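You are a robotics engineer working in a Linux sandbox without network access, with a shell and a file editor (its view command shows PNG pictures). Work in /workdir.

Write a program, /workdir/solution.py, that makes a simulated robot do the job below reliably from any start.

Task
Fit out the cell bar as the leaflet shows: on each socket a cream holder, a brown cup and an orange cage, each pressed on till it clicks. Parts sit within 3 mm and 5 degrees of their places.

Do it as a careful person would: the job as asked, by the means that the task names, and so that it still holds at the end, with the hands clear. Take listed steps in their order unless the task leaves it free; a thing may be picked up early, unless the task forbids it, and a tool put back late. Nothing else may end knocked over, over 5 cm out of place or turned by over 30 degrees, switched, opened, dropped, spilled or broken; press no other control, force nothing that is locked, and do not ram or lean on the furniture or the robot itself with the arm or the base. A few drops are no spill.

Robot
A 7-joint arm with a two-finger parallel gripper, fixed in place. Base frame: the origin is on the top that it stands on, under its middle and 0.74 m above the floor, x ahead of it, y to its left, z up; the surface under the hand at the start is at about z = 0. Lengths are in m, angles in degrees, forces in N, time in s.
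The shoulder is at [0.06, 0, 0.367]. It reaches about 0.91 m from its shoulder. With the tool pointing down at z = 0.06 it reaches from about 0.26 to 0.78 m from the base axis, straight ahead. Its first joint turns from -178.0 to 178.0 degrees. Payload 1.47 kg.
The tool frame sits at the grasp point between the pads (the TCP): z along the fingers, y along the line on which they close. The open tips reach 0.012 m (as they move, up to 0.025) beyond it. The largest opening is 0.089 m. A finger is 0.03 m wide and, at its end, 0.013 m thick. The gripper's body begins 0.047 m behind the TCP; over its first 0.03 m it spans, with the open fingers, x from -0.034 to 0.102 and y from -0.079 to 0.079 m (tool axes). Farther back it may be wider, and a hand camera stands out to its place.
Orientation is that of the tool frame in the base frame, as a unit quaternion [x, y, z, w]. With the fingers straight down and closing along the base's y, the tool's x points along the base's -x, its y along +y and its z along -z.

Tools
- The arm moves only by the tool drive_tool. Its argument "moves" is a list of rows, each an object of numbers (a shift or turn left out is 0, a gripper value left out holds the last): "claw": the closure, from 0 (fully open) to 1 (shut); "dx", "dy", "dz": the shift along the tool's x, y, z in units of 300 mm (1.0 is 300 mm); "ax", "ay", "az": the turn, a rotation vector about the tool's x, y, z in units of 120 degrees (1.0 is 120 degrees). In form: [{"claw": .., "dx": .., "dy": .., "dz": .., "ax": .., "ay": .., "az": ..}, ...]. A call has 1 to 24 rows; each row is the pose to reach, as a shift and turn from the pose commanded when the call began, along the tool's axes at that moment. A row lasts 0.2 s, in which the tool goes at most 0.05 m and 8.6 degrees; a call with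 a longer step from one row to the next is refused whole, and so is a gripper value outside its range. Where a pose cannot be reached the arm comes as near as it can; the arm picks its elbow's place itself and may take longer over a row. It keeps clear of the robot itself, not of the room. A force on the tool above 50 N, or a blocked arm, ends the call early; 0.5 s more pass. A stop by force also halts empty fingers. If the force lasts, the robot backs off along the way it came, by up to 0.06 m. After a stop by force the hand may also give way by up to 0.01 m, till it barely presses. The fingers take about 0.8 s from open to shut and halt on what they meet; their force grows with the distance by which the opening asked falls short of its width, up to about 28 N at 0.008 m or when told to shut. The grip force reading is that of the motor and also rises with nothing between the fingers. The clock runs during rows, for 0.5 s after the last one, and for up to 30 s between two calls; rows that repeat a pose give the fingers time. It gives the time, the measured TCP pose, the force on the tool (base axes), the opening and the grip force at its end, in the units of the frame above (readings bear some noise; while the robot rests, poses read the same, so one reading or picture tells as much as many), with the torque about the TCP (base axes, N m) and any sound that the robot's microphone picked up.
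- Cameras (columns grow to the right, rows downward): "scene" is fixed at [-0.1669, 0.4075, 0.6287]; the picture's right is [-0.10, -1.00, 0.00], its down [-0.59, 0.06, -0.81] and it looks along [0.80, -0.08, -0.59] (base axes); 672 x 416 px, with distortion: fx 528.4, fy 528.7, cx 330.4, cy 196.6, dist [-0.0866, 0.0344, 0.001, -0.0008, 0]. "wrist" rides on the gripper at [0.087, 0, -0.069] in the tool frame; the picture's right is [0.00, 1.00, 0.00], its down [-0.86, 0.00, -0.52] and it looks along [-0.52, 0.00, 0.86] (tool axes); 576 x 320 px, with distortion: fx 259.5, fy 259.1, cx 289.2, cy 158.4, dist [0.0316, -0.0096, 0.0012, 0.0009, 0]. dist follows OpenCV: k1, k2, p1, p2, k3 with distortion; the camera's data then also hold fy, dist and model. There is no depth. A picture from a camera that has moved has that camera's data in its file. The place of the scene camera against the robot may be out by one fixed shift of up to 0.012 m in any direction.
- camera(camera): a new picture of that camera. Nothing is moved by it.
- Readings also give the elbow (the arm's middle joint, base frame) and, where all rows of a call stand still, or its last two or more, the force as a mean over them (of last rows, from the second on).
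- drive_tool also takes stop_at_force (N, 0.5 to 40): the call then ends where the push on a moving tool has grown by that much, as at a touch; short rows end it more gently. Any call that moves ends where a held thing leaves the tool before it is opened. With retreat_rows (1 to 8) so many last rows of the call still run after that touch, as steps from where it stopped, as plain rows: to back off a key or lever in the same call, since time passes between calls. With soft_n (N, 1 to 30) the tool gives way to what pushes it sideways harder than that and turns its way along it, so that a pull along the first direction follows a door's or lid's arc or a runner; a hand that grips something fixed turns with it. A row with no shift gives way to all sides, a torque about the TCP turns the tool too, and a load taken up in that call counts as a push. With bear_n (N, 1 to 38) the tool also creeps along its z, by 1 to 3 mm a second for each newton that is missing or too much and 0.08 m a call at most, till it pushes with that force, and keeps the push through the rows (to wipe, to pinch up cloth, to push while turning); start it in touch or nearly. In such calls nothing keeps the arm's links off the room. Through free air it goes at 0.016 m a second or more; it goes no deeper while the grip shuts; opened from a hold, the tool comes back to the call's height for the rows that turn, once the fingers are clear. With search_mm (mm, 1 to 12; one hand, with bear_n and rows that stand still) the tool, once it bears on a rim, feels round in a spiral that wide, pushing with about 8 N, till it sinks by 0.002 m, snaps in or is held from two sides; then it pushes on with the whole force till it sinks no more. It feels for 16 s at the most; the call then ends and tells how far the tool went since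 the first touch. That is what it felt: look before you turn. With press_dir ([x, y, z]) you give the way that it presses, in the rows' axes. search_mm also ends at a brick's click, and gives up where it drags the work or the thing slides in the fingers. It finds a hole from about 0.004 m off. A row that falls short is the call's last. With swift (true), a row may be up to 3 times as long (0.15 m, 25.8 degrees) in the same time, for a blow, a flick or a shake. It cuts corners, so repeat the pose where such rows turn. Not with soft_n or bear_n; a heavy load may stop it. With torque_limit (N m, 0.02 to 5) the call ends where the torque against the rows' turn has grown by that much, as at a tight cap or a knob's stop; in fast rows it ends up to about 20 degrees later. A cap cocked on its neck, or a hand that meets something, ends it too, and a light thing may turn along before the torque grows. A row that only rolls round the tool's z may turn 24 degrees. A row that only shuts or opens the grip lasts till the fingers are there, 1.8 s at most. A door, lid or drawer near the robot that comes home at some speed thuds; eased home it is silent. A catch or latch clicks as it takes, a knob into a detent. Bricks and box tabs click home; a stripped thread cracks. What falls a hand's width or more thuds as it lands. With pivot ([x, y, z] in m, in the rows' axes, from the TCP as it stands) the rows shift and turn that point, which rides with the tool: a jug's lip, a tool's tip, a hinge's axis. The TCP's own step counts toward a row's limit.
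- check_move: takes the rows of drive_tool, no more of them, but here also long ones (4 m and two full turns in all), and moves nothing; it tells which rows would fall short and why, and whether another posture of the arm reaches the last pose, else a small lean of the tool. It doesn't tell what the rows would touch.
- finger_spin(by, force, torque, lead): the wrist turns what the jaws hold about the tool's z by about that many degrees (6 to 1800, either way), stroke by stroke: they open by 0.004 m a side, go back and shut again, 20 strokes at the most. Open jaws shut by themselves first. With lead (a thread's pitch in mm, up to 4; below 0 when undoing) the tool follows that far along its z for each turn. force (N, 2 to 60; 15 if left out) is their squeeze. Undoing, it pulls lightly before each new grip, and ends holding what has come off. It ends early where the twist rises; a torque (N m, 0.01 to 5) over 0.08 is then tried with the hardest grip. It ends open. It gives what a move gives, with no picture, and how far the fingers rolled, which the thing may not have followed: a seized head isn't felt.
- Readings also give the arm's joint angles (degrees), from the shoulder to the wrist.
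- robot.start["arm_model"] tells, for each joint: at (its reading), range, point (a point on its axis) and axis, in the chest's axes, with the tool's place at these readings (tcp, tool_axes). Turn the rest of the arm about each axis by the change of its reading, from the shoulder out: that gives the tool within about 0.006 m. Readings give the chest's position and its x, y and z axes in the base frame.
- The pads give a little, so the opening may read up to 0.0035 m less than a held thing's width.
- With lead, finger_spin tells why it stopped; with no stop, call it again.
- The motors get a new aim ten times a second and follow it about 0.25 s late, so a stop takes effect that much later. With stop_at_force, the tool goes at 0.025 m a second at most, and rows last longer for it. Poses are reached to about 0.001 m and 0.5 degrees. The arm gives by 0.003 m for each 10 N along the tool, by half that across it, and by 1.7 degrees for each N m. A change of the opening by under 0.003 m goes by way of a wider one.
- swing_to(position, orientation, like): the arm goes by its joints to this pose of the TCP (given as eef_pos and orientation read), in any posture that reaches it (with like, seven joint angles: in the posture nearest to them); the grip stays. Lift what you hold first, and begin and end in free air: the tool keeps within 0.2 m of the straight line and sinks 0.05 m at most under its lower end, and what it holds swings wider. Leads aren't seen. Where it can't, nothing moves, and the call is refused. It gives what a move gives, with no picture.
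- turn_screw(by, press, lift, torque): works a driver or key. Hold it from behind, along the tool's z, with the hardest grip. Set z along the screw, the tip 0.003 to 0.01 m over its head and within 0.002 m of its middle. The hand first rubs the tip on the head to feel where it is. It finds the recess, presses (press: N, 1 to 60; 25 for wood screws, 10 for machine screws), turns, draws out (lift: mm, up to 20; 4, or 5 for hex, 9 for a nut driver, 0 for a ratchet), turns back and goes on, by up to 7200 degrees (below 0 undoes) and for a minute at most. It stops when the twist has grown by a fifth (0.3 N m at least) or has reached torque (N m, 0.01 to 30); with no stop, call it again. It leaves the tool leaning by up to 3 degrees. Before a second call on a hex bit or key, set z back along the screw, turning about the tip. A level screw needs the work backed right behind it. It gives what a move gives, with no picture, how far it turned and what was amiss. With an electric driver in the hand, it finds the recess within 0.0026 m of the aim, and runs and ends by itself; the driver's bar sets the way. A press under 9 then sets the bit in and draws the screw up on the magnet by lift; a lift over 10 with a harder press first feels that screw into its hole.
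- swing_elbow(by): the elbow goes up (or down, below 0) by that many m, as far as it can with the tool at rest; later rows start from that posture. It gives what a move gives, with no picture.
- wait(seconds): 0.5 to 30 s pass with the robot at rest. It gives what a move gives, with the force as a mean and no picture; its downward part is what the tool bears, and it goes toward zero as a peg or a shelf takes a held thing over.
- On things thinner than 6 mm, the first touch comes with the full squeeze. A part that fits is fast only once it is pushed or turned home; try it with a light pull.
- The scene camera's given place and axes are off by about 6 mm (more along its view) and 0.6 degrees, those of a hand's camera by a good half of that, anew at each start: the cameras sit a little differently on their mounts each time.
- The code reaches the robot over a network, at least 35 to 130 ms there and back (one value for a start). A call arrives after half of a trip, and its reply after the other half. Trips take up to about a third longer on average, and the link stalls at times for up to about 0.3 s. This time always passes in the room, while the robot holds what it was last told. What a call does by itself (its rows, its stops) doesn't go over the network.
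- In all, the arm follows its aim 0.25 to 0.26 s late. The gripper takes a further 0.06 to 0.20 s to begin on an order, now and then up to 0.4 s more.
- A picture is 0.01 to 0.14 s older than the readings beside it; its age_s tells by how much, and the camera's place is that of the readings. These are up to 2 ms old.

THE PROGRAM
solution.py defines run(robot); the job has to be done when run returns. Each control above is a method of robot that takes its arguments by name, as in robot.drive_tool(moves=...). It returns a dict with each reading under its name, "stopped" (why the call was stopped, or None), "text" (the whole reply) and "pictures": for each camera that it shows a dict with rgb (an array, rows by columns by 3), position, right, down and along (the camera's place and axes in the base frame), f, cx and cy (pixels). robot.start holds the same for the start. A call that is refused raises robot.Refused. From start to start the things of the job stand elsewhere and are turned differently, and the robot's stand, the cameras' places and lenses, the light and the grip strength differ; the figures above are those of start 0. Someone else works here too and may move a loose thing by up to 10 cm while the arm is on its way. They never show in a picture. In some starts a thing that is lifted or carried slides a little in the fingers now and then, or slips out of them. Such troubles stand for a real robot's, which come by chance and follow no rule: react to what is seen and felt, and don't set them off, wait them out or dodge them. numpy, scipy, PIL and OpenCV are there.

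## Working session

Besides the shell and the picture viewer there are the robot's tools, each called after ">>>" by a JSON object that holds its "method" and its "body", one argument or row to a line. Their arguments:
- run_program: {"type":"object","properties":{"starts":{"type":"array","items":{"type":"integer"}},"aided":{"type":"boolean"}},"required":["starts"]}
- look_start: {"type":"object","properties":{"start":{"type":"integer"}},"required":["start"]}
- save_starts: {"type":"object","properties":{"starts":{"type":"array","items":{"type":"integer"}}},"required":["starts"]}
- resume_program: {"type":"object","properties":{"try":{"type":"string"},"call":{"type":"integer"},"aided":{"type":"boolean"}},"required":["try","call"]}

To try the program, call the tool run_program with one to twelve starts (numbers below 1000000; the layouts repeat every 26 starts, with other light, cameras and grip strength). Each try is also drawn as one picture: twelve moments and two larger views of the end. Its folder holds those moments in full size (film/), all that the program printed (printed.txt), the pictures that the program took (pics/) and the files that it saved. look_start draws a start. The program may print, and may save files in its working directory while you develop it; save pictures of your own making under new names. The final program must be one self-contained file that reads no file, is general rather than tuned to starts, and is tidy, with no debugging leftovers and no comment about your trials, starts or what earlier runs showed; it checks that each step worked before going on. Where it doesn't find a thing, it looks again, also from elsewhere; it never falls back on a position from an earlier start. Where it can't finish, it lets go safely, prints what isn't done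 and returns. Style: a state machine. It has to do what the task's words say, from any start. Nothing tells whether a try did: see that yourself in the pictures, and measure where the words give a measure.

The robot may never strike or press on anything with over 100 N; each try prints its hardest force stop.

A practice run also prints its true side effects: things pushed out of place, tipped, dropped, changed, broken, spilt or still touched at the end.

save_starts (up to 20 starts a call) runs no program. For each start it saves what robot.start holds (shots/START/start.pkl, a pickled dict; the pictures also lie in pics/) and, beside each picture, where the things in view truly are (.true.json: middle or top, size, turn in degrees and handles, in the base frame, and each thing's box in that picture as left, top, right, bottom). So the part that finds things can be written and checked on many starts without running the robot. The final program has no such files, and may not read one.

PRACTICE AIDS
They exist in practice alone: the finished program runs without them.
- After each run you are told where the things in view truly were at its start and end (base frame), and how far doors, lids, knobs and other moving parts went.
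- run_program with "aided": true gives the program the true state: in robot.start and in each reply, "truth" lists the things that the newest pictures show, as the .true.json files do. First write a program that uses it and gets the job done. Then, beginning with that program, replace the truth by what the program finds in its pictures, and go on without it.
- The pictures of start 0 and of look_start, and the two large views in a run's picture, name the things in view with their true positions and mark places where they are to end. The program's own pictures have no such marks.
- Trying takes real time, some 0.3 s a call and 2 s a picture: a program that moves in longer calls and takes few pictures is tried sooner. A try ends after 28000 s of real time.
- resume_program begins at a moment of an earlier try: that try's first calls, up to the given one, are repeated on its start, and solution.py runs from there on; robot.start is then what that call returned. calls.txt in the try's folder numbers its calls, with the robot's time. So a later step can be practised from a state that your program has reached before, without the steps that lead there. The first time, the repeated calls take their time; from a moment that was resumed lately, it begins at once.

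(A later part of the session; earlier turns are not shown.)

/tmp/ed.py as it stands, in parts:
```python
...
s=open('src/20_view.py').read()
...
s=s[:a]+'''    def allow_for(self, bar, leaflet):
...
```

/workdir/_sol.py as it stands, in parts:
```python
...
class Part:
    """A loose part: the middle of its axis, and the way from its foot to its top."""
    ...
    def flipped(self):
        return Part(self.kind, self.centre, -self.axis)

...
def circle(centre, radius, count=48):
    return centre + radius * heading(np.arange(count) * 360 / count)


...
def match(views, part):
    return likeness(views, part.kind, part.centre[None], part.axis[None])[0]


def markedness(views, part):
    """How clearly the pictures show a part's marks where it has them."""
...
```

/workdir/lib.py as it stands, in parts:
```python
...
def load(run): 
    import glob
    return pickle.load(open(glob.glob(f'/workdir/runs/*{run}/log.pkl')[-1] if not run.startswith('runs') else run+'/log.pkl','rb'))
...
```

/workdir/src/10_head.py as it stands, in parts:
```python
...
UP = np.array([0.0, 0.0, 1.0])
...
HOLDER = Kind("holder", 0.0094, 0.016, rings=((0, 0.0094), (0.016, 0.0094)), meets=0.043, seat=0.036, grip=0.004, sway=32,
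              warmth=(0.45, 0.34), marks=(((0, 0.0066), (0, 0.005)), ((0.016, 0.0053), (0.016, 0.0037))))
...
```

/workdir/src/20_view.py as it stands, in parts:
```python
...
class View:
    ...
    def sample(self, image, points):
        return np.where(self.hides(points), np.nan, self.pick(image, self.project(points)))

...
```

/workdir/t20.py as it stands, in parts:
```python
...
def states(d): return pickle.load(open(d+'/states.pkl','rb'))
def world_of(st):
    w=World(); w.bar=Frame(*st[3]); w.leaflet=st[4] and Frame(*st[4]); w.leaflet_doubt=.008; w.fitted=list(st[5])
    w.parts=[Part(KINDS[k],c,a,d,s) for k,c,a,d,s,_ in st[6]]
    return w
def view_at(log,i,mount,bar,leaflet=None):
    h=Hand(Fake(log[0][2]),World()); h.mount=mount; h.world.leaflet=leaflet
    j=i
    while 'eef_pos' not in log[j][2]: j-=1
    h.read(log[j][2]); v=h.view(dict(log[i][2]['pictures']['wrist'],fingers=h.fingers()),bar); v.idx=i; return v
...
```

```bash
cd /workdir; cat src/50_hand.py src/60_plan.py
```

```text
# ---------------------------------------------------------------- moving the hand

@dataclass
class Pose:
    position: np.ndarray
    axes: np.ndarray
    joints: np.ndarray = None

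    def carries(self, load):
        """A load at this pose, in the base frame."""
        return Part(load.kind, self.position + self.axes @ load.centre, self.axes @ load.axis)


class Hand:
    """Drives the robot and keeps track of the measured and the commanded pose."""

    def __init__(self, robot, world):
        self.robot, self.world = robot, world
        self.linkage = Linkage(robot.start)
        self.heard_pop = False                # a fitted part has been heard coming loose
        self.read(robot.start)
        self.aim = self.pose
        self.mount = np.zeros(6)
        self.load = None                      # the held part, in the tool's frame
        self.hold_gap = 0.0
        wrist = robot.start["pictures"]["wrist"]
        self.eye = (np.array(wrist["position"]) - self.pose.position) @ self.pose.axes
        self.gaze = np.array(wrist["along"]) @ self.pose.axes

    def read(self, reply):
        self.pose = Pose(np.array(reply["eef_pos"], float), Rotation.from_quat(reply["orientation"]).as_matrix(),
                         np.radians(reply["joint angles"]))
        self.gap = reply["finger_gap"]
        self.heard_pop |= "pop" in str(reply.get("heard"))
        self.reply = reply
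        return reply

    def picture(self):
        """A wrist picture, with the fingers' places in it."""
        picture = self.robot.camera(camera="wrist")["pictures"]["wrist"]
        return dict(picture, fingers=self.fingers())

    def fingers(self):
        points = finger_points(self.gap)
        return [self.pose.position + points[side] @ self.pose.axes.T for side in (points[:, 1] > 0, points[:, 1] <= 0)]

    def view(self, picture, bar=None):
        view = View(picture, self.mount)
        for finger in picture["fingers"]:
            view.cover(finger, 2 if self.mount.any() else 12)
        if bar:
            view.allow_for(bar, self.world.leaflet)
        return view

    def drive(self, rows, **options):
        try:
            return self.read(self.robot.drive_tool(moves=rows, **options))
        except self.robot.Refused as refusal:
            raise Trouble(f"a move was refused: {refusal}") from None

    def wait(self, seconds):
        self.read(self.robot.wait(seconds=seconds))

    def set_gap(self, gap):
        if abs(gap - self.gap) > 0.002:
            self.drive([{"claw": float(np.clip(1 - gap / FULL_GAP, 0, 1))}])

    def hold(self, load):
        self.load, self.hold_gap = load, self.gap

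    def check_hold(self):
        if abs(self.gap - self.hold_gap) > 0.002:
            raise Trouble(f"the {self.load.kind.name} has slipped: the fingers are {1000 * self.gap:.1f} mm apart")

    def line(self, position, step=0.04, **options):
        """A straight move that keeps the hand's turn; False if it was stopped on the way."""
        shift = (position - self.aim.position) @ self.aim.axes
        count = int(np.clip(np.ceil(np.linalg.norm(shift) / step), 1, 23))
        rows = [dict(zip(("dx", "dy", "dz"), (shift * min(k / count, 1) / 0.3).tolist())) for k in range(1, count + 2)]
        stopped = self.drive(rows, **options)["stopped"]
        self.aim = Pose(self.pose.position if stopped else np.array(position), self.aim.axes)
        return not stopped

    def rise(self, z):
        if self.pose.position[2] < z - 0.01:
            self.line(at_height(self.aim.position, z))

    def reach(self, position, way):
        """Comes gently along `way` to just this position, taking up the joints' play; False if it touched something."""
        near = position - 0.004 * way + self.aim.position - self.pose.position
        if not self.line(near, stop_at_force=6) or "leant on" in self.reply["text"]:
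            return False
        for _ in range(2):
            miss = position - self.pose.position
            if np.linalg.norm(miss) > 0.0006 and not self.line(self.aim.position + miss):
                return False
        return True

    def bear(self, rows=24, **options):
        """Presses straight down; True if something clicked."""
        reply = self.drive([{}] * rows, bear_n=10, press_dir=(-UP @ self.pose.axes).tolist(), **options)
        self.aim = Pose(self.pose.position, self.aim.axes)
        return "snap" in str(reply.get("heard"))

    def straighten(self):
        """Stands the upper arm upright, where the first and the third joint can trade their turns freely."""
        first, third, last = self.pose.joints[[0, 2, 6]]
        if abs(np.degrees(third)) < 20:
            return
        around = np.radians(bearing(self.pose.position - self.linkage.shoulder))
        joints = np.array([first, 0, around - first, np.radians(112), 0, np.radians(68), last])
        position, axes, _, _ = self.linkage.forward(joints[None])
        self.travel(Pose(position[0], axes[0], joints))

    def swing(self, pose):
        """Goes by the joints to a pose; False if the robot finds no way."""
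        try:
            self.read(self.robot.swing_to(position=pose.position.tolist(),
                                          orientation=Rotation.from_matrix(pose.axes).as_quat().tolist(),
                                          like=np.degrees(pose.joints).tolist()))
        except self.robot.Refused:
            return False
        self.aim = self.pose if self.reply["stopped"] else pose
        if self.reply["stopped"]:
            raise Trouble(f"a swing was stopped: {self.reply['stopped']}")
        return True

    def room(self, positions, axes, gap, load=None, skip=None, joints=None):
        """The least distance of the hand, its load and the forearm from things, for each pose."""
        fingers = finger_points(gap)
        body = np.vstack([PALM, fingers] + ([] if load is None else list(load.outline(8))))
        points = positions[:, None] + body @ axes.transpose(0, 2, 1)
        room = np.minimum(self.world.distance(points, skip).min(axis=1), points[:, :len(PALM), 2].min(axis=1))
        if joints is not None:
            balls = self.linkage.forearm(joints)
            room = np.minimum(room, (np.minimum(self.world.distance(balls, within=0.11), balls[..., 2]) - BALLS).min(axis=1))
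        return room

    def is_clear(self, start, end):
        """Whether a swing between two postures keeps off things; one that starts or ends near them may stay so."""
        share = np.linspace(0, 1, 4 + int(np.degrees(np.abs(end - start) * [1, 1, 1, 1, 0.5, 0.5, 0.3]).max() / 2))
        joints = start + share[:, None] * (end - start)
        positions, axes, _, _ = self.linkage.forward(joints)
        room = self.room(positions, axes, self.gap, self.load, joints=joints)
        sag = positions[[0, -1], 2].min() - positions[:, 2].min()
        return sag < 0.025 and room.min() >= min(0.012, room[0] - 0.003, room[-1] - 0.003)

    def detours(self, goal):
        """Higher poses with a clear swing to them and a clear one on to the goal."""
        start = self.pose.joints
        seeds = start + np.array([0.5, 0, 1, 0.25, 0.75])[:, None] * (goal.joints - start)
        places, axes, _, _ = self.linkage.forward(seeds)
        for z in (0.16, 0.21, 0.27, 0.34):
            for spots in (places, 0.45 * unit(places * [1, 1, 0])):
                positions = spots * [1, 1, 0] + z * UP
                joints, reached = self.linkage.solve(positions, axes, seeds)
                for k in np.flatnonzero(reached & (self.room(positions, axes, self.gap, self.load, joints=joints) > 0.015)):
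                    moves = np.linalg.norm(positions[k] - self.pose.position) > 0.01
                    if moves and self.is_clear(start, joints[k]) and self.is_clear(joints[k], goal.joints):
                        yield Pose(positions[k], axes[k], joints[k])

    def travel(self, goal):
        """Swings to a pose, by a detour if the direct way is not clear; False if there is no way."""
        for _ in range(4):
            if self.is_clear(self.pose.joints, goal.joints) and self.swing(goal):
                return True
            if not any(map(self.swing, self.detours(goal))):
                break
        return False

    def go(self, goal):
        if not self.travel(goal):
            raise Trouble("there is no clear way for the arm")

    def vantage(self, target, distance, yaw, tilt):
        """A free pose from which the camera looks at `target`, turned and tilted about as asked; or None."""
        turns, tilts = (a.ravel() for a in np.meshgrid(np.arange(-40, 41, 10), np.arange(-10, 41, 10)))
        axes = tool_axes(yaw + turns, tilts)
        positions = target - axes @ (self.eye + distance * self.gaze)
        joints, reached = self.linkage.solve(positions, axes)
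        free = reached & (np.abs(np.degrees(joints[:, 4])) < 100) & (self.room(positions, axes, FULL_GAP, joints=joints) > 0.025)
        cost = np.abs(turns) + 1.5 * np.abs(tilts - tilt) + 0.3 * np.degrees(np.abs(joints[:, 2]) + 0.3 * np.abs(joints[:, 4]))
        best = np.argmin(np.where(free, cost, np.inf))
        return Pose(positions[best], axes[best], joints[best]) if free[best] else None


# ---------------------------------------------------------------- planning errands

YAWS = np.arange(0, 360, 10.0)
PLAY = 0.0065             # between an open finger and the part
LEAST_ROOM = 0.0025
HALF_FINGER = 0.0155
STEEPEST = 66             # the most that the hand can lean at the table
OVERHANG = -0.011         # held at this crossing, a part reaches the table before the leaning fingers do
# The hand's tilt, where the part crosses the fingertips' edge, and a cost for gripping so.
STYLES = ((0, 0, 0), (0, 0.005, 0.8), (0, -0.005, 0.8), (10, -0.004, 2), (-10, 0.004, 2), (0, 0.009, 2.5), (0, -0.009, 2.5),
          (10, -0.009, 3), (-10, 0.009, 3), (0, 0.013, 4), (0, -0.013, 4), (20, -0.009, 4), (-20, 0.009, 4),
          (30, -0.009, 6), (-30, 0.009, 6), (30, -0.011, 7), (-30, 0.011, 7), (40, -0.009, 8), (-40, 0.009, 8), (50, -0.009, 10))
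# For tight corners: the hand both leans and stands away from what is in the way.
ODD_STYLES = tuple((side * tilt, side * crossing, 12) for tilt in (10, 20, 30) for crossing in (0, 0.004, 0.008) for side in (1, -1))


@dataclass
class Errand:
    """How a part is taken, and where it goes."""
    part: Part
    load: Part            # the part as it will lie in the hand
    pose: Pose
    hover: Pose
    cost: float
    tilt: float           # the hand's tilt as it lets go
    index: int = None     # the part's socket; None if it is put down on the table


def width(load):
    """A load's span from finger to finger."""
    return load.kind.height * abs(load.axis[1]) + 2 * load.kind.radius * np.hypot(load.axis[0], load.axis[2])


def open_gap(load):
    return width(load) + 2 * PLAY


def held_as(kind, axis, tilt, crossing, clear):
    """How a part lies in a hand at yaw 0 whose fingertips end `clear` over the floor; None if they would miss it."""
    axes = tool_axes(0, tilt)
    up, load = UP @ axes, Part(kind, np.zeros(3), axis @ axes)
    middle, highest = (kind.radius, kind.radius - 0.002) if abs(axis[2]) < 0.5 else (kind.height / 2, kind.height - 0.005)
    edge = clear + HALF_FINGER * abs(up[0]) + crossing * up[0]
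    load.centre = np.array([crossing, 0, tip_reach(width(load))]) + up * (middle - edge)
    return load if edge <= highest else None


def to_lowest(load, axes):
    """From the TCP to the point under the load's middle that is level with its lowest point."""
    return at_height(axes @ load.centre, np.min(load.outline() @ axes[2]))


def strain(joints):
    """A cost for postures near the joints' ends or with the elbow turned out."""
    angles = np.abs(np.degrees(joints))
    return angles[:, 2] / 30 + angles[:, 4] / 150 + np.maximum(angles[:, [3, 6]] - [168, 130], 0) @ [1 / 5, 1 / 30]


def scarce(room):
    """A cost that grows as the room left for the hand runs out."""
    return np.maximum(0.010 - room, 0) ** 2 * 1e5


def cheapest(errands):
    return min(filter(None, errands), key=lambda errand: errand.cost, default=None)


class Planner:
    def __init__(self, hand, world):
        self.hand, self.world = hand, world

    def carry_height(self):
        """A height for a carried part's lowest point that clears all parts."""
        return max([self.world.stack(k)[1] for k in range(len(SOCKETS))] + [CAGE.height]) + 0.016

    def lane(self, ends, starts, axes, gap, skip):
        """Straight runs of the open hand: the postures at their starts and ends, and their cost."""
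        linkage = self.hand.linkage
        room = self.hand.room(ends, axes, gap, None, skip)
        start_joints, end_joints = np.zeros((2, len(ends), 7))
        live = room > LEAST_ROOM
        if live.any():
            end_joints[live], reached = linkage.solve(ends[live], axes[live])
            start_joints[live], also = linkage.solve(starts[live], axes[live], end_joints[live])
            room[live] *= reached & also & (np.abs(start_joints - end_joints)[live].max(axis=1) < 0.7)
        for share in (0, 0.12, 0.25, 0.45, 0.7, 1):
            live = room > LEAST_ROOM
            if live.any():
                joints = (end_joints + share * (start_joints - end_joints))[live]
                places = (ends + share * (starts - ends))[live]
                room[live] = np.minimum(room[live], self.hand.room(places, axes[live], gap, None, skip, joints))
        turn = np.degrees(np.abs(start_joints[:, 6] - self.hand.pose.joints[6]))
        cost = scarce(room) + np.maximum(strain(start_joints), strain(end_joints)) + turn / 200
        return start_joints, end_joints, np.where(room > LEAST_ROOM, cost, np.inf)

    def lowest(self, part):
        """How near the fingertips may come to what a part lies on."""
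        return LEAST_ROOM + 0.0005 if self.world.floor(part.centre) else 0.0015

    def sight(self, part, eyes):
        """How far the lines of sight to a part's top pass from other things."""
        top = at_height(part.centre, part.outline()[..., 2].max())
        shares = np.linspace(0.06, 1, 24)[:, None]
        return self.world.distance(top + shares * (eyes[:, None] - top), part).min(axis=1)

    def take(self, part, load, axes, extra, tilt, index=None):
        """The errand with the best free one of these turns of the hand, or None."""
        ends = part.centre - axes @ load.centre
        starts = ends - axes[:, :, 2] * np.minimum(self.carry_height() / np.maximum(-axes[:, 2:, 2], 0.1), 0.12)
        start_joints, end_joints, cost = self.lane(ends, starts, axes, open_gap(load), part)
        cost += extra + 4 * (self.sight(part, starts + axes @ self.hand.eye) < 0.006)
        k = np.argmin(cost)
        pose, hover = Pose(ends[k], axes[k], end_joints[k]), Pose(starts[k], axes[k], start_joints[k])
        return Errand(part, load, pose, hover, cost[k], tilt, index) if np.isfinite(cost[k]) else None

    def landings(self, load, tilt, place, index=None):
        """The free poses from which the load can go straight down onto a place, with their costs; the best first."""
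        axes = tool_axes(YAWS, tilt)
        ends = place - np.array([to_lowest(load, turn) for turn in axes])
        starts = ends + UP * max(self.carry_height() - place[2], 0.03)
        joints, _, cost = self.lane(ends, starts, axes, open_gap(load), index)
        return [(Pose(starts[k], axes[k], joints[k]), cost[k]) for k in np.argsort(cost) if np.isfinite(cost[k])]

    def seatings(self, load, tilt, index):
        return self.landings(load, tilt, self.world.socket(index) + UP * load.kind.seat, index)

    def fitting_grips(self, kind, index):
        """The grips with which a part can be put on this socket, the plainest first: load, tilt and cost."""
        for tilt, crossing, extra in STYLES:
            load = held_as(kind, UP, tilt, crossing, kind.grip)
            if load and (seatings := self.seatings(load, tilt, index)):
                yield load, tilt, extra, seatings[0][1]

    def fitting(self, parts, index):
        """The best errand that takes one of these upright parts to the socket."""
        best = None
        for load, tilt, extra, effort in self.fitting_grips(parts[0].kind, index) if parts else ():
            if best and best.cost < extra + 1:
                break
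            best = cheapest([best] + [self.take(part, load, tool_axes(YAWS, tilt), extra + effort, tilt, index) for part in parts])
        return best

    def pushing(self, kind, index):
        """The pose from which the shut fingers can press on a socket's part, and that part as it then lies to the hand."""
        for tilt in (0, -10, 10, -20, 20):
            up = UP @ tool_axes(0, tilt)
            load = Part(kind, [-HALF_FINGER * np.sign(tilt), 0, tip_reach(0)] - up * kind.height / 2, up)
            for pose, _ in self.seatings(load, tilt, index):
                return pose, load
        raise Trouble("the way to the socket is not free")

    def tipping(self, part):
        """The errand that turns a part by a quarter: from its head onto its side, or from there onto its foot."""
        kind = part.kind
        if part.lying:
            tilt = min(STEEPEST + kind.sway - 90, 0)
            load, yaws = held_as(kind, heading(0), tilt, OVERHANG, self.lowest(part)), bearing(part.axis[None])
        else:
            tilt, yaws = 0, YAWS
            load = held_as(kind, -UP, tilt, OVERHANG, kind.height - 0.011)
        return self.take(part, load, tool_axes(yaws, tilt), 0, STEEPEST)

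    def shifting(self, part):
        """The best errand that just moves a part to a clear place."""
        lengthwise, clear = bearing(part.axis[None]), self.lowest(part)
        # Each way: the part's axis at yaw 0, the hand's yaws, how far from its middle it is taken, and a cost.
        ways = [(heading(turn), lengthwise - turn, 0, 0) for turn in (0, 90, 180, 270)]
        if not part.lying:
            ways, clear = [(part.axis, YAWS, 0, 0)], CAGE.grip if part.kind is CAGE else 0.0035
        elif part.kind is CAGE:
            ways += [(heading(turn), lengthwise - turn + [0, -12, 12], aside, 3) for turn in (0, 180) for aside in (-0.024, 0.024)]
        else:
            ways += [(heading(45), YAWS, 0, 3)]
        best = None
        for (tilt, crossing, extra), (axis, yaws, aside, cost) in product(STYLES + ODD_STYLES, ways):
            load = held_as(part.kind, axis, tilt, crossing, clear)
            if load and not (best and best.cost < extra + cost):
                load.centre += aside * load.axis
                best = cheapest([best, self.take(part, load, tool_axes(yaws, tilt), extra + cost, tilt)])
        return best

    def unseating(self, part):
        """The best errand that takes off a part that sits badly on its socket."""
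        lean = Rotation.align_vectors(part.axis, UP)[0].as_matrix()
        return cheapest(self.take(part, load, lean @ tool_axes(YAWS, tilt), extra, tilt) for tilt, crossing, extra in STYLES
                        if (load := held_as(part.kind, UP, tilt, crossing, part.kind.grip)))

    def unblocking(self, place, is_free, spared=None):
        """The errand that moves a part near a place, if it is such parts that keep it from being free."""
        everything = self.world.parts
        near = [q for q in everything if q is not spared and not q.doubtful and apart(q.centre, place) < 0.16]
        near.sort(key=lambda q: apart(q.centre, place))
        for count, neighbour in enumerate(near[:5], 1):
            self.world.parts = [q for q in everything if q not in near[:count]]
            freed = is_free()
            self.world.parts = everything
            if freed and (errand := self.shifting(neighbour)):
                return errand
        return None

    def freeing(self, parts):
        """An errand that brings one of these parts nearer to being fitted."""
        tips = (self.tipping(part) for part in parts if not part.upright)
        others = (self.unblocking(part.centre, partial(self.shifting, part), part) for part in parts)
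        return next(filter(None, chain(tips, map(self.shifting, parts), others)), None)

    def errand(self, parts, index):
        """The next errand towards putting one of these parts on the socket, or None."""
        def socket_is_free():
            return any(self.fitting_grips(parts[0].kind, index))

        if not socket_is_free():
            return self.unblocking(self.world.socket(index), socket_is_free)
        return self.fitting([part for part in parts if part.upright], index) or self.freeing(parts)

    def clearing(self, load, tilt, near):
        """A roomy place to put the load down where it can be taken again, and the pose over it."""
        spots = self.world.table
        room = self.world.distance(spots + 0.008 * UP, within=0.07)
        reach = np.hypot(*(spots - self.hand.linkage.shoulder)[:, :2].T)
        cost = np.linalg.norm(spots - at_height(near, 0), axis=1) + 3 * np.maximum(np.abs(reach - 0.45) - 0.1, 0)
        cost += 6 * np.maximum(0.07 - room, 0)
        for k in [k for k in np.argsort(cost) if room[k] > 0.03][:600:15]:
            for pose, effort in self.landings(load, tilt, spots[k])[:18:2]:
                part = pose.carries(load).settled()
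                if effort < 7 and (part.upright or self.tipping(part)):
                    return spots[k], pose
        raise Trouble(f"there is no place to put the {load.kind.name} down")
```

```bash
cd /workdir; cat t20.py; cat dbg.sh; cat crops.py; cat calls.py; cat batch.sh; cat mk.sh; cat exp/e7.py; cat exp/rec.py; ls runs | tail -12
```

```text
from lib import *
def states(d): return pickle.load(open(d+'/states.pkl','rb'))
def world_of(st):
    w=World(); w.bar=Frame(*st[3]); w.leaflet=st[4] and Frame(*st[4]); w.leaflet_doubt=.008; w.fitted=list(st[5])
    w.parts=[Part(KINDS[k],c,a,d,s) for k,c,a,d,s,_ in st[6]]
    return w
def view_at(log,i,mount,bar,leaflet=None):
    h=Hand(Fake(log[0][2]),World()); h.mount=mount; h.world.leaflet=leaflet
    j=i
    while 'eef_pos' not in log[j][2]: j-=1
    h.read(log[j][2]); v=h.view(dict(log[i][2]['pictures']['wrist'],fingers=h.fingers()),bar); v.idx=i; return v
def sets(d,name):
    log=load(d); S=states(d)
    for st,nx in zip(S,S[1:]):
        if st[1]==name:
            w=world_of(st); yield st,w,[view_at(log,i,st[2],w.bar,w.leaflet) for i in range(st[0],nx[0]) if log[i][0]=='camera']
if __name__=='__main__':
  ims=[]
  for d in sorted(glob.glob('runs/017*'))+['runs/016_start11']:
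    for st,w,V in sets(d,'inspect'):
        print(d,st[0],w.fitted,[[round(float(shows_on_socket(V,w,i,k)),2) for i in range(5)] for k in KINDS])
        if min(w.fitted)==2:
            v=V[0]; c=v.project(w.socket(2)+.05*UP)
            im=cv2.getRectSubPix(v.rgb,(300,50),tuple(map(float,c))); t=cv2.getRectSubPix(np.dstack([v.red*200,128+v.blue*200,v.tints[CUP]*255]).astype(np.float32),(300,50),tuple(map(float,c)))
            ims.append(cv2.resize(np.clip(np.hstack([im*1.5,t]),0,255).astype(np.uint8),None,fx=3,fy=3,interpolation=cv2.INTER_NEAREST))
  cv2.imwrite('v/a.png',np.vstack(ims)[...,::-1])
#!/bin/bash
# dbg.sh RUN from to : compact state log
tr '#' '\n' < runs/$1/dbg.txt | grep -v '^ *$' | grep -v '^[0-9]* \(choose\|carry\|take\|let_go\|approach\) *$' | awk -v a=${2:-0} -v b=${3:-9999} '{ if ($1 ~ /^[0-9]+$/) n=$1; if (n>=a && n<=b) print }' | cut -c1-${4:-200}
from lib import *
def study_sets(run):
    log=load(run); d=glob.glob(f'runs/*{run}')[-1]; S=pickle.load(open(d+'/states.pkl','rb')); out=[]
    for k,st in enumerate(S):
        if st[1]=='study':
            end=S[k+1][0] if k+1<len(S) else len(log)
            V=[v for v in views_of(log,st[2]) if st[0]<=v.idx<end]
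            out.append((st,V))
    return out
if __name__=='__main__':
    ims=[]
    for st,V in study_sets(sys.argv[1]):
        row=[]
        for v in V:
            im=cv2.resize(v.rgb[95:225,225:355].astype(np.uint8),None,fx=1.7,fy=1.7,interpolation=cv2.INTER_CUBIC); cv2.putText(im,str(v.idx),(5,20),0,.6,(255,255,0),1); row.append(im)
        ims+=row+[row[0]*0]*(4-len(row))
    cv2.imwrite('v/a.png',mont(ims,8)[...,::-1])
from lib import *
log=load(sys.argv[1])
for i in range(int(sys.argv[2]),min(int(sys.argv[3]),len(log))):
    n,k,r=log[i]
    if n=='camera': print(i,'camera'); continue
    if 'refused' in r: print(i,n,r); continue
    ex=[l for l in r['text'].split('\n') if not l.startswith(('t:','eef_pos','orientation','force','wrist_t','finger_gap','grasp_f','joint a','elbow','chest'))]
    print(i,n,{a:b for a,b in k.items() if a not in('moves','position','orientation','like')},r['t'],r['eef_pos'],'gap',r['finger_gap'],'F',r['force'],'j7',r['joint angles'][6],ex)
#!/bin/bash
# batch.sh RUNNO : anything unusual in a batch
for d in runs/$1_*; do echo "== ${d#runs/}"; ./dbg.sh ${d#runs/} | grep -v 'press miss\|-> [0-9]\|inspect *$\|find_bar *$\|All five\|search *$\|survey.*\[5, 5, 5\] \[\]' | sed 's/Frame.*)) //' | cut -c1-${2:-190}; done
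cat runs/$1_*/dbg.txt | grep -o 'miss \[[^]]*\]' | tr -d '[]' | awk '{x=sqrt($2*$2+$3*$3); if (x>2||$4>2||$4<-2) print}' | tr '\n' ';'
#!/bin/bash
# mk.sh SEED "levels" "hows"
(cat src/*.py; echo; echo "_SEED, _LEVELS, _HOWS = $1, $2, $3"; cat exp/e7.py exp/rec.py) > solution.py


# dev only: deliberate drops.  FAULTS = [(level, nth fitting errand at that level, how)]
_CAP = (1000, 1800)
def _faults(robot):
    rng = np.random.default_rng(int(np.asarray(robot.start['pictures']['wrist']['rgb'], np.int64).sum()) + _SEED)
    return {(l, int(k)): str(rng.choice(_HOWS)) for l in set(_LEVELS) for k in rng.permutation(5)[:_LEVELS.count(l)]}
def _drop(job, how):
    h = job.hand
    print('\n!! drop', how, h.load.kind.name, h.pose.carries(h.load).centre.round(3))
    h.drive([{'claw': float(1 - (h.gap + 0.006) / FULL_GAP)}]); h.drive([{'claw': 1.0}])
_carry, _press = Job.carry, Job.press
def _c(self):
    if not hasattr(self, 'faults'):
        self.faults = _faults(self.robot); print('\n!! faults', self.faults)
    self.how = None
    if self.errand.index is not None:
        self.how = self.faults.pop((self.level, sum(c > self.level for c in self.world.fitted)), None)
    h = self.hand
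    if self.how == 'lift': _drop(self, 'lift')
    if self.how == 'mid':
        h.line(0.4 * h.aim.position + 0.6 * at_height(self.world.socket(self.errand.index), h.aim.position[2] + .01)); _drop(self, 'mid')
    if self.how == 'fly':
        goal = at_height(self.world.socket(self.errand.index), h.aim.position[2] + .01); way = goal - h.aim.position
        n = max(3, int(np.linalg.norm(way) / 0.03)); k0 = max(1, n - int(1e4 * abs(way[0])) % 3 - 1); shift = way @ h.aim.axes / 0.3
        rows = [dict(zip(('dx', 'dy', 'dz'), (shift * min(k / n, 1)).tolist()), claw=float(1 - (h.gap + 0.006) / FULL_GAP) if k0 <= k < k0 + 2 else 1.0) for k in range(1, n + 5)]
        print('\n!! drop fly', h.load.kind.name); h.drive(rows); h.aim = Pose(h.pose.position, h.aim.axes)
    if self.how == 'leaf':
        w = self.world
        for dist, u in product((.008, .011, .014, .017, .022), (0, .05, -.05, .1, -.1, .15, -.15)):
            spot = w.leaflet.to_base([u, -dist, 0]); L = self.planner.landings(h.load, self.errand.tilt, spot)
            if L and all(apart(spot, q.centre) > .04 for q in w.parts):
                print('\n!! leaf', h.load.kind.name, dist, spot.round(3)); self.errand.index = None; self.place = spot; h.go(L[0][0]); self.way_out = L[0][0].position
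                Job.put_down(self); w.parts.pop(); return State.LET_GO
    out = _carry(self)
    if self.how == 'above': _drop(self, 'above'); h.check_hold()
    return out
def _p(self):
    h = self.hand
    if self.how == 'low':
        h.reach(at_height(self.place, h.load.kind.meets + 0.008) - to_lowest(h.load, h.pose.axes), -UP)
        print('\n!! drop low', h.load.kind.name); h.drive([{'claw': float(1 - (h.gap + 0.006) / FULL_GAP)}]); h.line(self.way_out); h.drive([{'claw': 1.0}]); h.check_hold()
    if self.how == 'off':
        h.reach(at_height(self.place, h.load.kind.meets + 0.012) - to_lowest(h.load, h.pose.axes) + h.load.kind.radius * 0.45 * h.pose.axes[:, 0] * [1, 1, 0], -UP)
        print('\n!! drop off', h.load.kind.name); h.drive([{'claw': float(1 - (h.gap + 0.016) / FULL_GAP)}]); h.line(self.way_out + .03 * UP); h.drive([{'claw': 1.0}]); h.check_hold()
    if self.how == 'slide':
        h.load.centre = h.load.centre + np.array([0.006, 0, 0.003]); print('\n!! slide', h.load.kind.name)
    out = _press(self)
    if self.how == 'pop':
        print('\n!! pop', h.load.kind.name); h.line(h.aim.position + 0.012 * UP, 0.002)
    if self.how == 'aslant':
        print('\n!! aslant', h.load.kind.name)
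    return out
Job.carry, Job.press = _c, _p


import pickle as _pickle, time as _time, io as _io, contextlib as _ctx, re as _re, copy as _copy
_CAP = globals().get('_CAP', (900, 1500))
class _Recorder:
    def __init__(self, robot):
        self._r = robot; self.t0 = _time.time(); self.start = robot.start; self.Refused = robot.Refused; self.log = [('start', {}, robot.start)]; self.states = []
    def __getattr__(self, name):
        f = getattr(self._r, name)
        def call(**kw):
            if len(self.log) > _CAP[0] or _time.time() - self.t0 > _CAP[1]:
                raise SystemExit('DEV CAP')
            try:
                rep = f(**kw)
            except self.Refused as e:
                self.log.append((name, kw, {'refused': str(e)})); raise
            self.log.append((name, kw, rep)); return rep
        return call
def _desc(p):
    return '%s(%.3f,%.3f,%.3f %s%s)' % (p.kind.name, *p.centre, 'up' if p.upright else 'ly%.0f' % bearing(p.axis) if p.lying else 'down', '?' if p.doubtful else '')
def _wrap(name):
    f = getattr(Job, name)
    def g(self):
        w = self.world; before = list(w.parts); n = len(_rec.log)
        _rec.states.append((n, name, self.hand.mount.copy(), w.bar and (w.bar.origin, w.bar.angle), w.leaflet and (w.leaflet.origin, w.leaflet.angle), list(w.fitted),
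                            [(KINDS.index(p.kind), p.centre.copy(), p.axis.copy(), p.doubtful, p.studied, bool(self.errand and p is self.errand.part)) for p in w.parts]))
        print('#%d %s' % (n, name), end=' ')
        load = self.hand.load
        out = f(self)
        if name == 'choose' and out is State.APPROACH:
            e = self.errand; print('\n ', _desc(e.part), '->', e.index, 'tilt %.0f/%.0f x %.3f cost %.1f' % (np.degrees(np.arcsin(e.pose.axes[2, 0])), e.tilt, e.load.centre[0], e.cost), end=' ')
        if name == 'press':
            print('miss', (1000 * (self.hand.pose.carries(load).centre - UP * load.kind.height / 2 - at_height(self.place, load.kind.seat))).round(1), end=' ')
        if name == 'survey':
            print(self.hand.mount.round(4), w.bar, [sum(p.kind is k for p in w.parts) for k in KINDS], [_desc(p) for p in w.parts if p.doubtful], end=' ')
        elif name not in ('take', 'put_down'):
            print(*['+' + _desc(p) for p in w.parts if p not in before], *['-' + _desc(p) for p in before if p not in w.parts], end=' ')
        return out
    setattr(Job, name, g)
for _s in State:
    if _s is not State.DONE: _wrap(_s.name.lower())
_run = run
def run(robot):
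    global _rec
    _rec = rec = _Recorder(robot); t = _time.time(); c = _time.process_time(); out = _io.StringIO()
    try:
        with _ctx.redirect_stdout(out):
            _run(rec)
    finally:
        _pickle.dump(rec.log, open('log.pkl', 'wb')); _pickle.dump(rec.states, open('states.pkl', 'wb')); open('dbg.txt', 'w').write(out.getvalue())
        print('\n'.join(m[:130] for m in _re.findall(r'(?:[A-Z_]{4,}: |!!|Not done|All five).*', out.getvalue())[:22]))
        print('real %.0f s cpu %.0f s' % (_time.time() - t, _time.process_time() - c))
031_start16
031_start17
031_start2
031_start24
031_start3
031_start7
032_start10
032_start16
032_start19
032_start2
032_start22
032_start9
```

```bash
cd /workdir; ./dbg.sh 032_start10 60 260 220; python crops.py 032_start10
```

```text
75 press miss [ 0.4 -0.2 -0.3]  
  holder(0.605,0.167,0.008 up) -> 2 tilt 0/0 x 0.000 cost 0.1  
89 press miss [ 0.7 -0.4 -0.2]  
  holder(0.365,0.196,0.008 up) -> 3 tilt 0/0 x 0.000 cost 0.0  
104 press 
!! drop off holder
PRESS: the holder has slipped: the fingers are 0.0 mm apart
110 recover  
113 inspect +holder(0.536,0.012,0.008 up?) +cup(0.567,-0.017,0.006 ly149?) -cup(0.549,-0.001,0.007 up) 
118 study +holder(0.536,0.011,0.008 up) -holder(0.536,0.012,0.008 up?) 
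  holder(0.536,0.011,0.008 up) -> 3 tilt 0/0 x 0.000 cost 1.4  
135 press PRESS: the holder did not click
145 recover  
149 put_down 
156 study +holder(0.429,-0.035,0.008 up) -holder(0.429,-0.035,0.008 up?) 
  holder(0.429,-0.035,0.008 up) -> 3 tilt 0/0 x 0.000 cost 0.1  
174 press PRESS: the holder did not click
184 recover  
188 put_down 
195 study +holder(0.430,-0.033,0.008 up) -holder(0.431,-0.033,0.008 up?) 
  holder(0.430,-0.033,0.008 up) -> 3 tilt 0/0 x 0.000 cost 0.0  
213 press PRESS: the holder did not click
223 recover  
227 put_down 
233 study +holder(0.429,-0.036,0.008 up) -holder(0.429,-0.036,0.008 up?) 
  holder(0.429,-0.036,0.008 up) -> 3 tilt 0/0 x 0.000 cost 0.1  
251 press PRESS: the holder did not click
```

View /workdir/v/a.png

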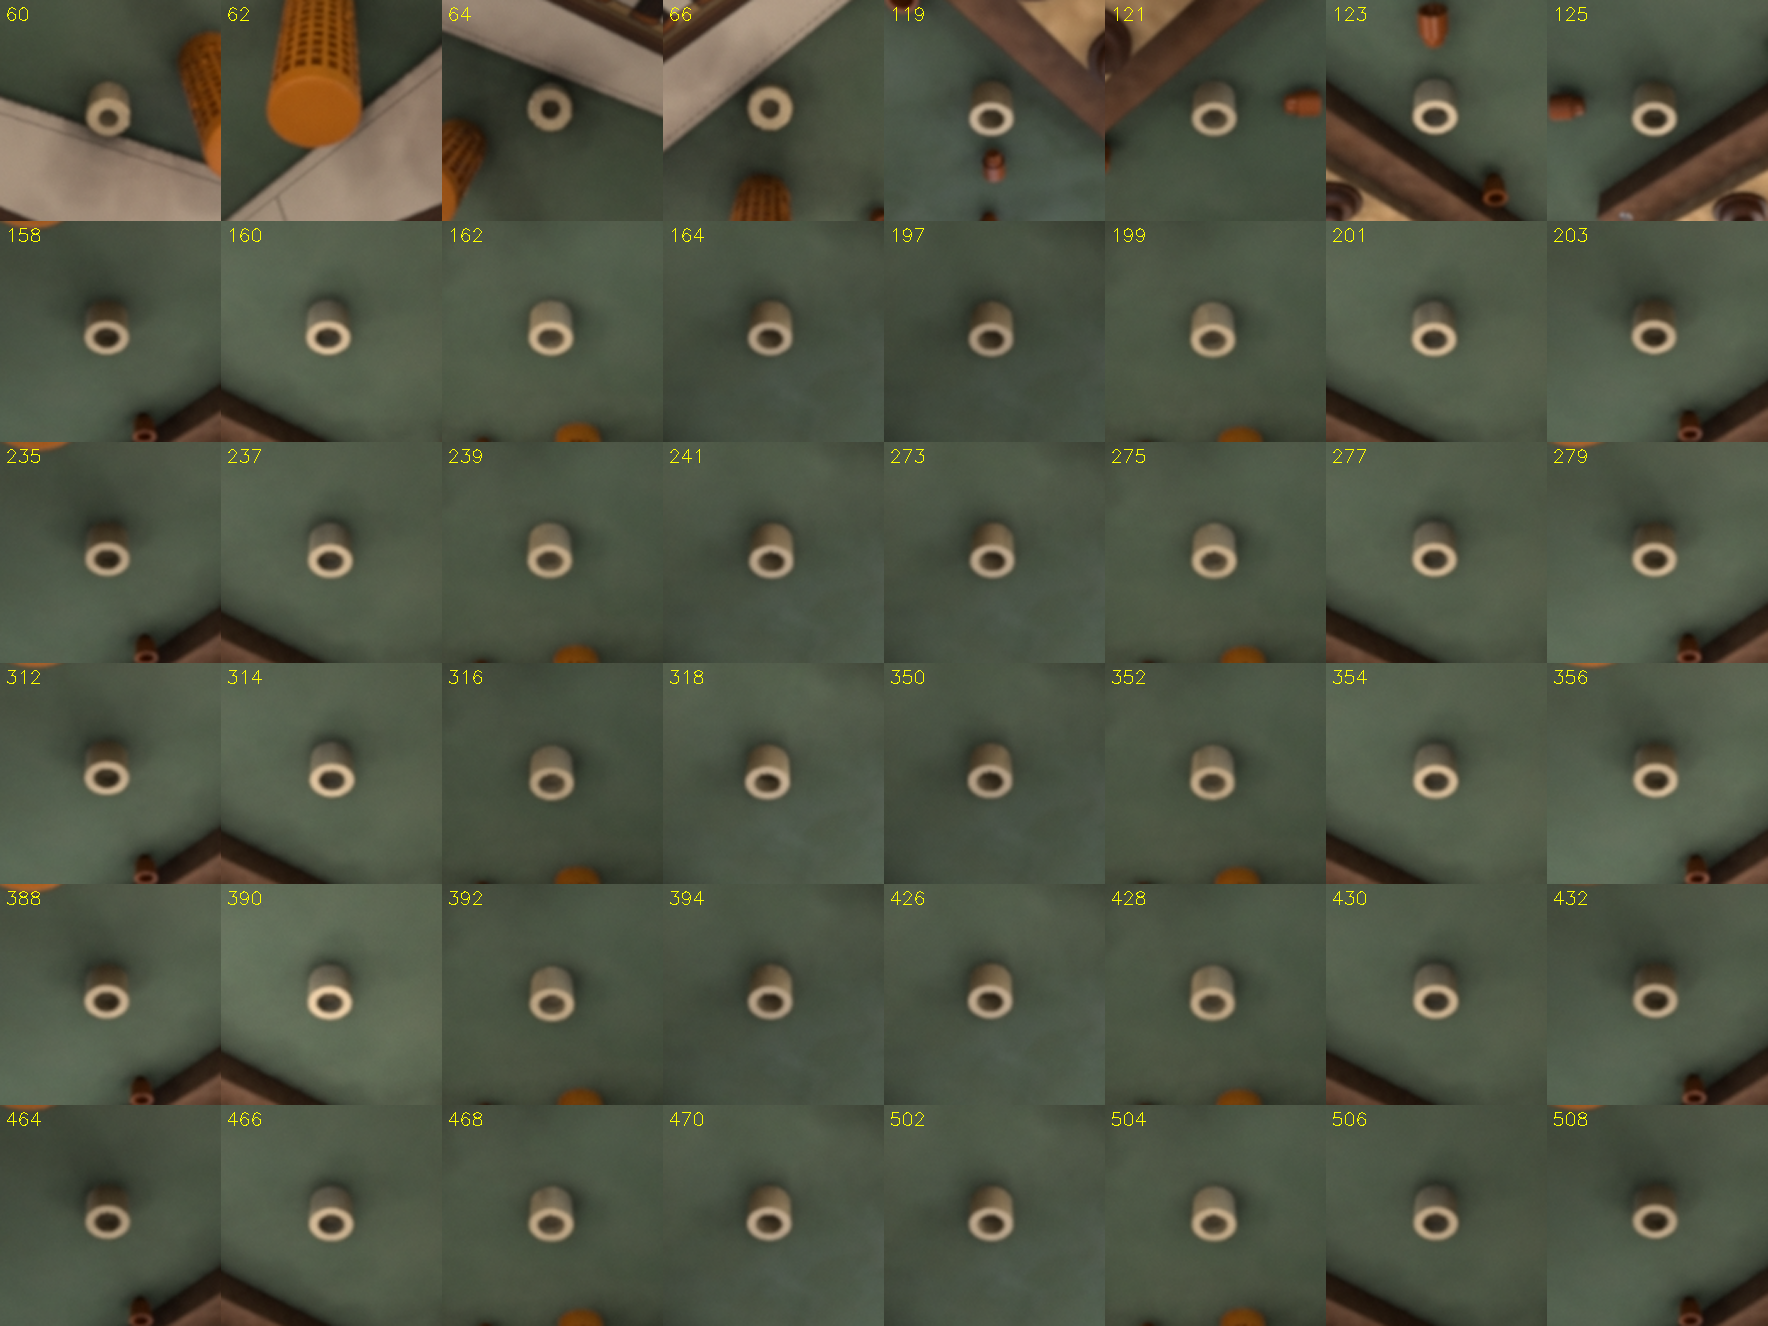

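```bash
cd /workdir; cat > t41.py <<'E'
from t20 import *
import sys
R=np.arange(0.001,0.0101,0.0005)
out=[]
for d in sorted(glob.glob('runs/0[23]*')):
    if not os.path.exists(d+'/states.pkl'): continue
    try: S=states(d)
    except Exception as e: continue
    if not any(s[1]=='study' for s in S): continue
    log=load(d)
    for st,nx in zip(S,S[1:]):
        if st[1]!='study': continue
        w=world_of(nx); V=[view_at(log,i,st[2],w.bar,w.leaflet) for i in range(st[0],nx[0]) if log[i][0]=='camera']
        if not V: continue
        old=[p[1] for p in st[6] if p[4]]
        for p in w.parts:
            if p.kind is HOLDER and p.studied and not any(np.allclose(p.centre,o) for o in old):
                q=Part(HOLDER,p.centre,p.axis if p.lying else UP)
                out.append((d,st[0],p,V))
                prof=[]
                if not p.lying:
                    for r in R:
                        prof.append(np.nanmean([np.nanmean(np.exp(v.sample(v.light,circle(p.centre+UP*.008,r,24)[None]))) for v in V]))
                    prof=np.array(prof); lo=prof[:4].mean(); hi=prof.max(); k=np.argmax(prof>(lo+hi)/2)
                    rb=np.interp((lo+hi)/2,prof[k-1:k+1],R[k-1:k+1])
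                else: rb=np.nan
                print(d[5:],st[0],'ly' if p.lying else 'up' if p.upright else 'down',len(V),'m %.2f %.2f'%(markedness(V,q),markedness(V,q.flipped())),'match %.2f %.2f'%(match(V,q),match(V,q.flipped())),'bore %.2f'%(rb*1000))
E
python t41.py 2>&1 | grep -v Warn | awk '!(($1=="032_start10") && NR>0 && c++>4)' | head -120
```

```text
022_start15 41 ly 4 m 0.25 0.16 match 0.80 0.80 bore nan
022_start15 117 up 4 m 0.64 0.18 match 0.98 0.98 bore 4.34
022_start15 143 up 4 m 0.62 0.19 match 0.98 0.98 bore 4.35
022_start17 38 up 4 m 0.66 0.22 match 0.81 0.81 bore 4.54
022_start17 78 up 4 m 0.45 0.25 match 0.81 0.81 bore 4.53
022_start23 51 down 4 m 0.40 0.64 match 0.97 0.98 bore 5.78
024_start45 38 up 4 m 0.62 0.18 match 0.98 0.98 bore 4.47
025_start50 40 up 4 m 0.63 0.22 match 0.99 0.99 bore 4.40
025_start57 67 up 4 m 0.64 0.20 match 0.98 0.98 bore 4.41
026_start61 51 ly 4 m 0.23 0.13 match 0.99 0.99 bore nan
026_start61 120 ly 4 m 0.23 0.11 match 0.98 0.98 bore nan
026_start64 39 up 4 m 0.63 0.20 match 0.92 0.92 bore 4.39
026_start70 103 up 4 m 0.64 0.21 match 0.97 0.98 bore 4.45
029_start0 69 up 4 m 0.66 0.19 match 0.94 0.94 bore 4.46
029_start1 99 ly 4 m 0.24 0.13 match 0.77 0.77 bore nan
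029_start1 124 ly 4 m 0.19 0.09 match 0.98 0.98 bore nan
029_start1 150 up 4 m 0.56 0.17 match 0.98 0.98 bore 4.25
029_start10 52 up 4 m 0.47 0.15 match 0.91 0.91 bore 4.15
029_start13 94 up 4 m 0.63 0.23 match 0.98 0.98 bore 4.59
029_start18 54 down 4 m 0.35 0.66 match 0.95 0.94 bore 5.91
029_start18 125 ly 4 m 0.26 0.09 match 0.97 0.97 bore nan
029_start18 150 up 4 m 0.67 0.20 match 0.97 0.98 bore 4.54
029_start3 83 up 4 m 0.64 0.19 match 0.99 0.99 bore 4.49
029_start4 39 ly 4 m 0.25 0.13 match 0.98 0.98 bore nan
029_start4 67 up 4 m 0.62 0.19 match 0.94 0.95 bore 4.40
029_start4 146 ly 4 m 0.24 0.10 match 0.98 0.98 bore nan
029_start4 172 up 4 m 0.63 0.20 match 0.97 0.98 bore 4.43
029_start5 83 down 4 m 0.42 0.65 match 0.98 0.98 bore 5.80
029_start5 120 ly 4 m 0.26 0.10 match 0.99 0.99 bore nan
029_start5 146 up 4 m 0.68 0.19 match 0.99 0.99 bore 4.45
029_start5 176 up 4 m 0.66 0.19 match 0.98 0.98 bore 4.45
029_start7 51 ly 4 m 0.25 0.10 match 0.92 0.92 bore nan
029_start7 120 up 4 m 0.61 0.21 match 0.94 0.95 bore 4.43
029_start8 63 ly 4 m 0.27 0.18 match 0.83 0.82 bore nan
029_start8 113 ly 4 m 0.27 0.14 match 0.98 0.98 bore nan
029_start8 138 up 4 m 0.62 0.20 match 0.99 0.99 bore 4.42
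030_start18 97 ly 4 m 0.32 0.11 match 0.85 0.84 bore nan
030_start18 123 ly 4 m 0.33 0.11 match 0.99 0.99 bore nan
030_start18 149 up 4 m 0.67 0.20 match 0.97 0.98 bore 4.50
030_start2 71 ly 4 m 0.25 0.14 match 0.55 0.54 bore nan
030_start2 125 ly 4 m 0.00 0.00 match 0.98 0.98 bore nan
030_start2 152 up 4 m 0.52 0.58 match 0.97 0.97 bore 5.61
030_start2 192 down 4 m 0.48 0.58 match 0.97 0.97 bore 5.61
030_start2 217 ly 4 m 0.28 0.16 match 0.97 0.97 bore nan
030_start2 243 up 4 m 0.60 0.18 match 0.99 0.99 bore 4.30
030_start24 72 down 4 m 0.41 0.65 match 0.96 0.96 bore 5.81
030_start24 125 ly 4 m 0.36 0.10 match 0.97 0.97 bore nan
030_start24 151 up 4 m 0.65 0.20 match 0.98 0.98 bore 4.47
030_start3 87 down 4 m 0.41 0.61 match 0.78 0.77 bore 5.75
030_start3 126 down 4 m 0.39 0.61 match 0.73 0.72 bore 5.75
030_start3 150 down 4 m 0.39 0.60 match 0.69 0.69 bore 5.76
030_start3 174 down 4 m 0.39 0.62 match 0.71 0.70 bore 5.77
030_start3 198 down 4 m 0.39 0.59 match 0.69 0.67 bore 5.74
030_start3 222 down 4 m 0.39 0.56 match 0.68 0.68 bore 5.71
030_start3 246 down 4 m 0.38 0.63 match 0.70 0.70 bore 5.79
030_start3 270 down 4 m 0.38 0.61 match 0.68 0.68 bore 5.76
030_start3 294 down 4 m 0.39 0.58 match 0.68 0.68 bore 5.72
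030_start3 317 down 4 m 0.39 0.62 match 0.71 0.70 bore 5.76
030_start3 341 down 4 m 0.38 0.59 match 0.69 0.69 bore 5.74
031_start17 72 up 4 m 0.69 0.18 match 0.98 0.98 bore 4.60
031_start2 72 ly 4 m 0.14 0.06 match 0.98 0.98 bore nan
031_start2 126 ly 4 m 0.23 0.08 match 0.99 0.99 bore nan
031_start2 152 up 4 m 0.59 0.17 match 0.99 0.99 bore 4.28
031_start24 70 ly 4 m 0.18 0.08 match 0.97 0.97 bore nan
031_start24 123 ly 4 m 0.25 0.09 match 0.98 0.98 bore nan
031_start24 149 up 4 m 0.63 0.20 match 0.98 0.98 bore 4.47
031_start3 84 up 4 m 0.48 0.16 match 0.70 0.70 bore 4.52
032_start10 59 up 4 m 0.37 0.12 match 0.56 0.55 bore 4.24
032_start10 118 up 4 m 0.53 0.50 match 0.96 0.96 bore 5.46
032_start10 156 up 4 m 0.51 0.50 match 0.98 0.98 bore 5.50
032_start10 195 up 4 m 0.52 0.49 match 0.98 0.98 bore 5.45
032_start10 233 up 4 m 0.51 0.49 match 0.98 0.98 bore 5.45
032_start16 72 up 4 m 0.51 0.16 match 0.87 0.87 bore 4.27
032_start16 116 up 3 m 0.51 0.15 match 0.78 0.78 bore 4.32
032_start19 55 up 4 m 0.47 0.12 match 0.61 0.60 bore 4.35
032_start19 101 ly 4 m 0.25 0.16 match 0.79 0.79 bore nan
032_start19 154 ly 4 m 0.20 0.08 match 0.97 0.97 bore nan
032_start19 179 up 2 m 0.45 0.13 match 0.84 0.83 bore 4.54
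032_start22 63 up 4 m 0.64 0.18 match 0.96 0.97 bore 4.39
032_start22 94 ly 4 m 0.18 0.09 match 0.73 0.73 bore nan
032_start22 139 ly 4 m 0.20 0.18 match 0.61 0.61 bore nan
032_start22 161 ly 4 m 0.26 0.14 match 0.94 0.94 bore nan
032_start22 186 ly 4 m 0.13 0.08 match 0.98 0.98 bore nan
032_start22 212 up 4 m 0.64 0.18 match 0.96 0.97 bore 4.40
032_start22 251 ly 4 m 0.24 0.09 match 0.83 0.82 bore nan
032_start22 276 ly 4 m 0.24 0.08 match 0.97 0.97 bore nan
032_start22 302 up 4 m 0.62 0.19 match 0.96 0.96 bore 4.37
032_start9 70 ly 4 m 0.13 0.03 match 0.92 0.92 bore nan
032_start9 109 up 4 m 0.65 0.19 match 0.98 0.98 bore 4.40
032_start9 148 ly 4 m 0.20 0.09 match 0.99 0.99 bore nan
032_start9 174 up 4 m 0.64 0.20 match 0.99 0.99 bore 4.40
032_start9 209 up 3 m 0.60 0.17 match 0.94 0.93 bore 4.33
```

```bash
cd /workdir; cat > t42.py <<'E'
from t20 import *
import dataclasses
out=[]
for d in sorted(glob.glob('runs/0[23]*')):
    if not os.path.exists(d+'/states.pkl'): continue
    S=states(d)
    if not any(s[1]=='study' for s in S): continue
    log=load(d); n=0
    for st,nx in zip(S,S[1:]):
        if st[1]!='study': continue
        w=world_of(nx); V=[view_at(log,i,st[2],w.bar,w.leaflet) for i in range(st[0],nx[0]) if log[i][0]=='camera']
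        if not V: continue
        old=[p[1] for p in st[6] if p[4]]
        for p in w.parts:
            if p.kind is HOLDER and p.studied and not any(np.allclose(p.centre,o) for o in old):
                n+=1
                if n>5 and d[5:] in('032_start10','030_start3'): continue
                if (d[5:]=='032_start10' and st[0]>100) or (d[5:],st[0])==('030_start2',152): p.axis=-UP
                out.append((d[5:],st[0],p,V))
for marks in [HOLDER.marks]+[(((0,c),(0,b)),((.016,b),(.016,a))) for a,b,c in [(.0034,.005,.0066),(.0032,.0048,.0066),(.0032,.0046,.0066),(.0036,.0048,.006),(.0036,.0047,.0062),(.0036,.005,.0062)]]:
    K=dataclasses.replace(HOLDER,marks=marks); res={'up':[],'down':[],'ly':[]}
    for d,i,p,V in out:
        q=Part(K,p.centre,p.axis)
        res['ly' if p.lying else 'up' if p.upright else 'down'].append(markedness(V,q)-markedness(V,q.flipped()))
    print(marks)
    for k,v in res.items(): print('   ',k,np.sort(v)[:7].round(2),np.median(v).round(2))
E
python t42.py 2>&1 | grep -v Warn
```

```text
(((0, 0.0066), (0, 0.005)), ((0.016, 0.0053), (0.016, 0.0037)))
    up [0.2  0.26 0.31 0.32 0.32 0.35 0.36] 0.43
    down [-0.03 -0.03 -0.02 -0.01  0.07  0.1   0.2 ] 0.21
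    ly [0.   0.03 0.06 0.08 0.08 0.09 0.09] 0.12
(((0, 0.0066), (0, 0.005)), ((0.016, 0.005), (0.016, 0.0034)))
    up [0.19 0.3  0.32 0.34 0.37 0.37 0.39] 0.45
    down [0.04 0.04 0.04 0.05 0.16 0.19 0.29] 0.3
    ly [0.   0.05 0.06 0.09 0.1  0.11 0.11] 0.14
(((0, 0.0066), (0, 0.0048)), ((0.016, 0.0048), (0.016, 0.0032)))
    up [0.12 0.24 0.28 0.28 0.29 0.33 0.33] 0.38
    down [0.16 0.16 0.17 0.18 0.27 0.29 0.38] 0.39
    ly [0.   0.04 0.08 0.09 0.09 0.1  0.11] 0.15
(((0, 0.0066), (0, 0.0046)), ((0.016, 0.0046), (0.016, 0.0032)))
    up [0.03 0.12 0.15 0.16 0.19 0.2  0.2 ] 0.25
    down [0.29 0.29 0.29 0.3  0.37 0.39 0.46] 0.48
    ly [-0.    0.    0.06  0.07  0.08  0.08  0.09] 0.14
(((0, 0.006), (0, 0.0048)), ((0.016, 0.0048), (0.016, 0.0036)))
    up [0.11 0.19 0.19 0.23 0.23 0.25 0.25] 0.32
    down [0.08 0.08 0.09 0.09 0.19 0.21 0.26] 0.28
    ly [0.   0.03 0.04 0.06 0.06 0.06 0.07] 0.09
(((0, 0.0062), (0, 0.0047)), ((0.016, 0.0047), (0.016, 0.0036)))
    up [0.04 0.13 0.14 0.16 0.17 0.18 0.18] 0.24
    down [0.21 0.21 0.22 0.22 0.31 0.33 0.37] 0.4
    ly [0.   0.   0.05 0.05 0.06 0.06 0.07] 0.1
(((0, 0.0062), (0, 0.005)), ((0.016, 0.005), (0.016, 0.0036)))
    up [0.19 0.26 0.28 0.31 0.32 0.34 0.35] 0.43
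    down [-0.02 -0.02 -0.02 -0.01  0.09  0.12  0.2 ] 0.21
    ly [0.   0.02 0.06 0.06 0.07 0.08 0.08] 0.11
```

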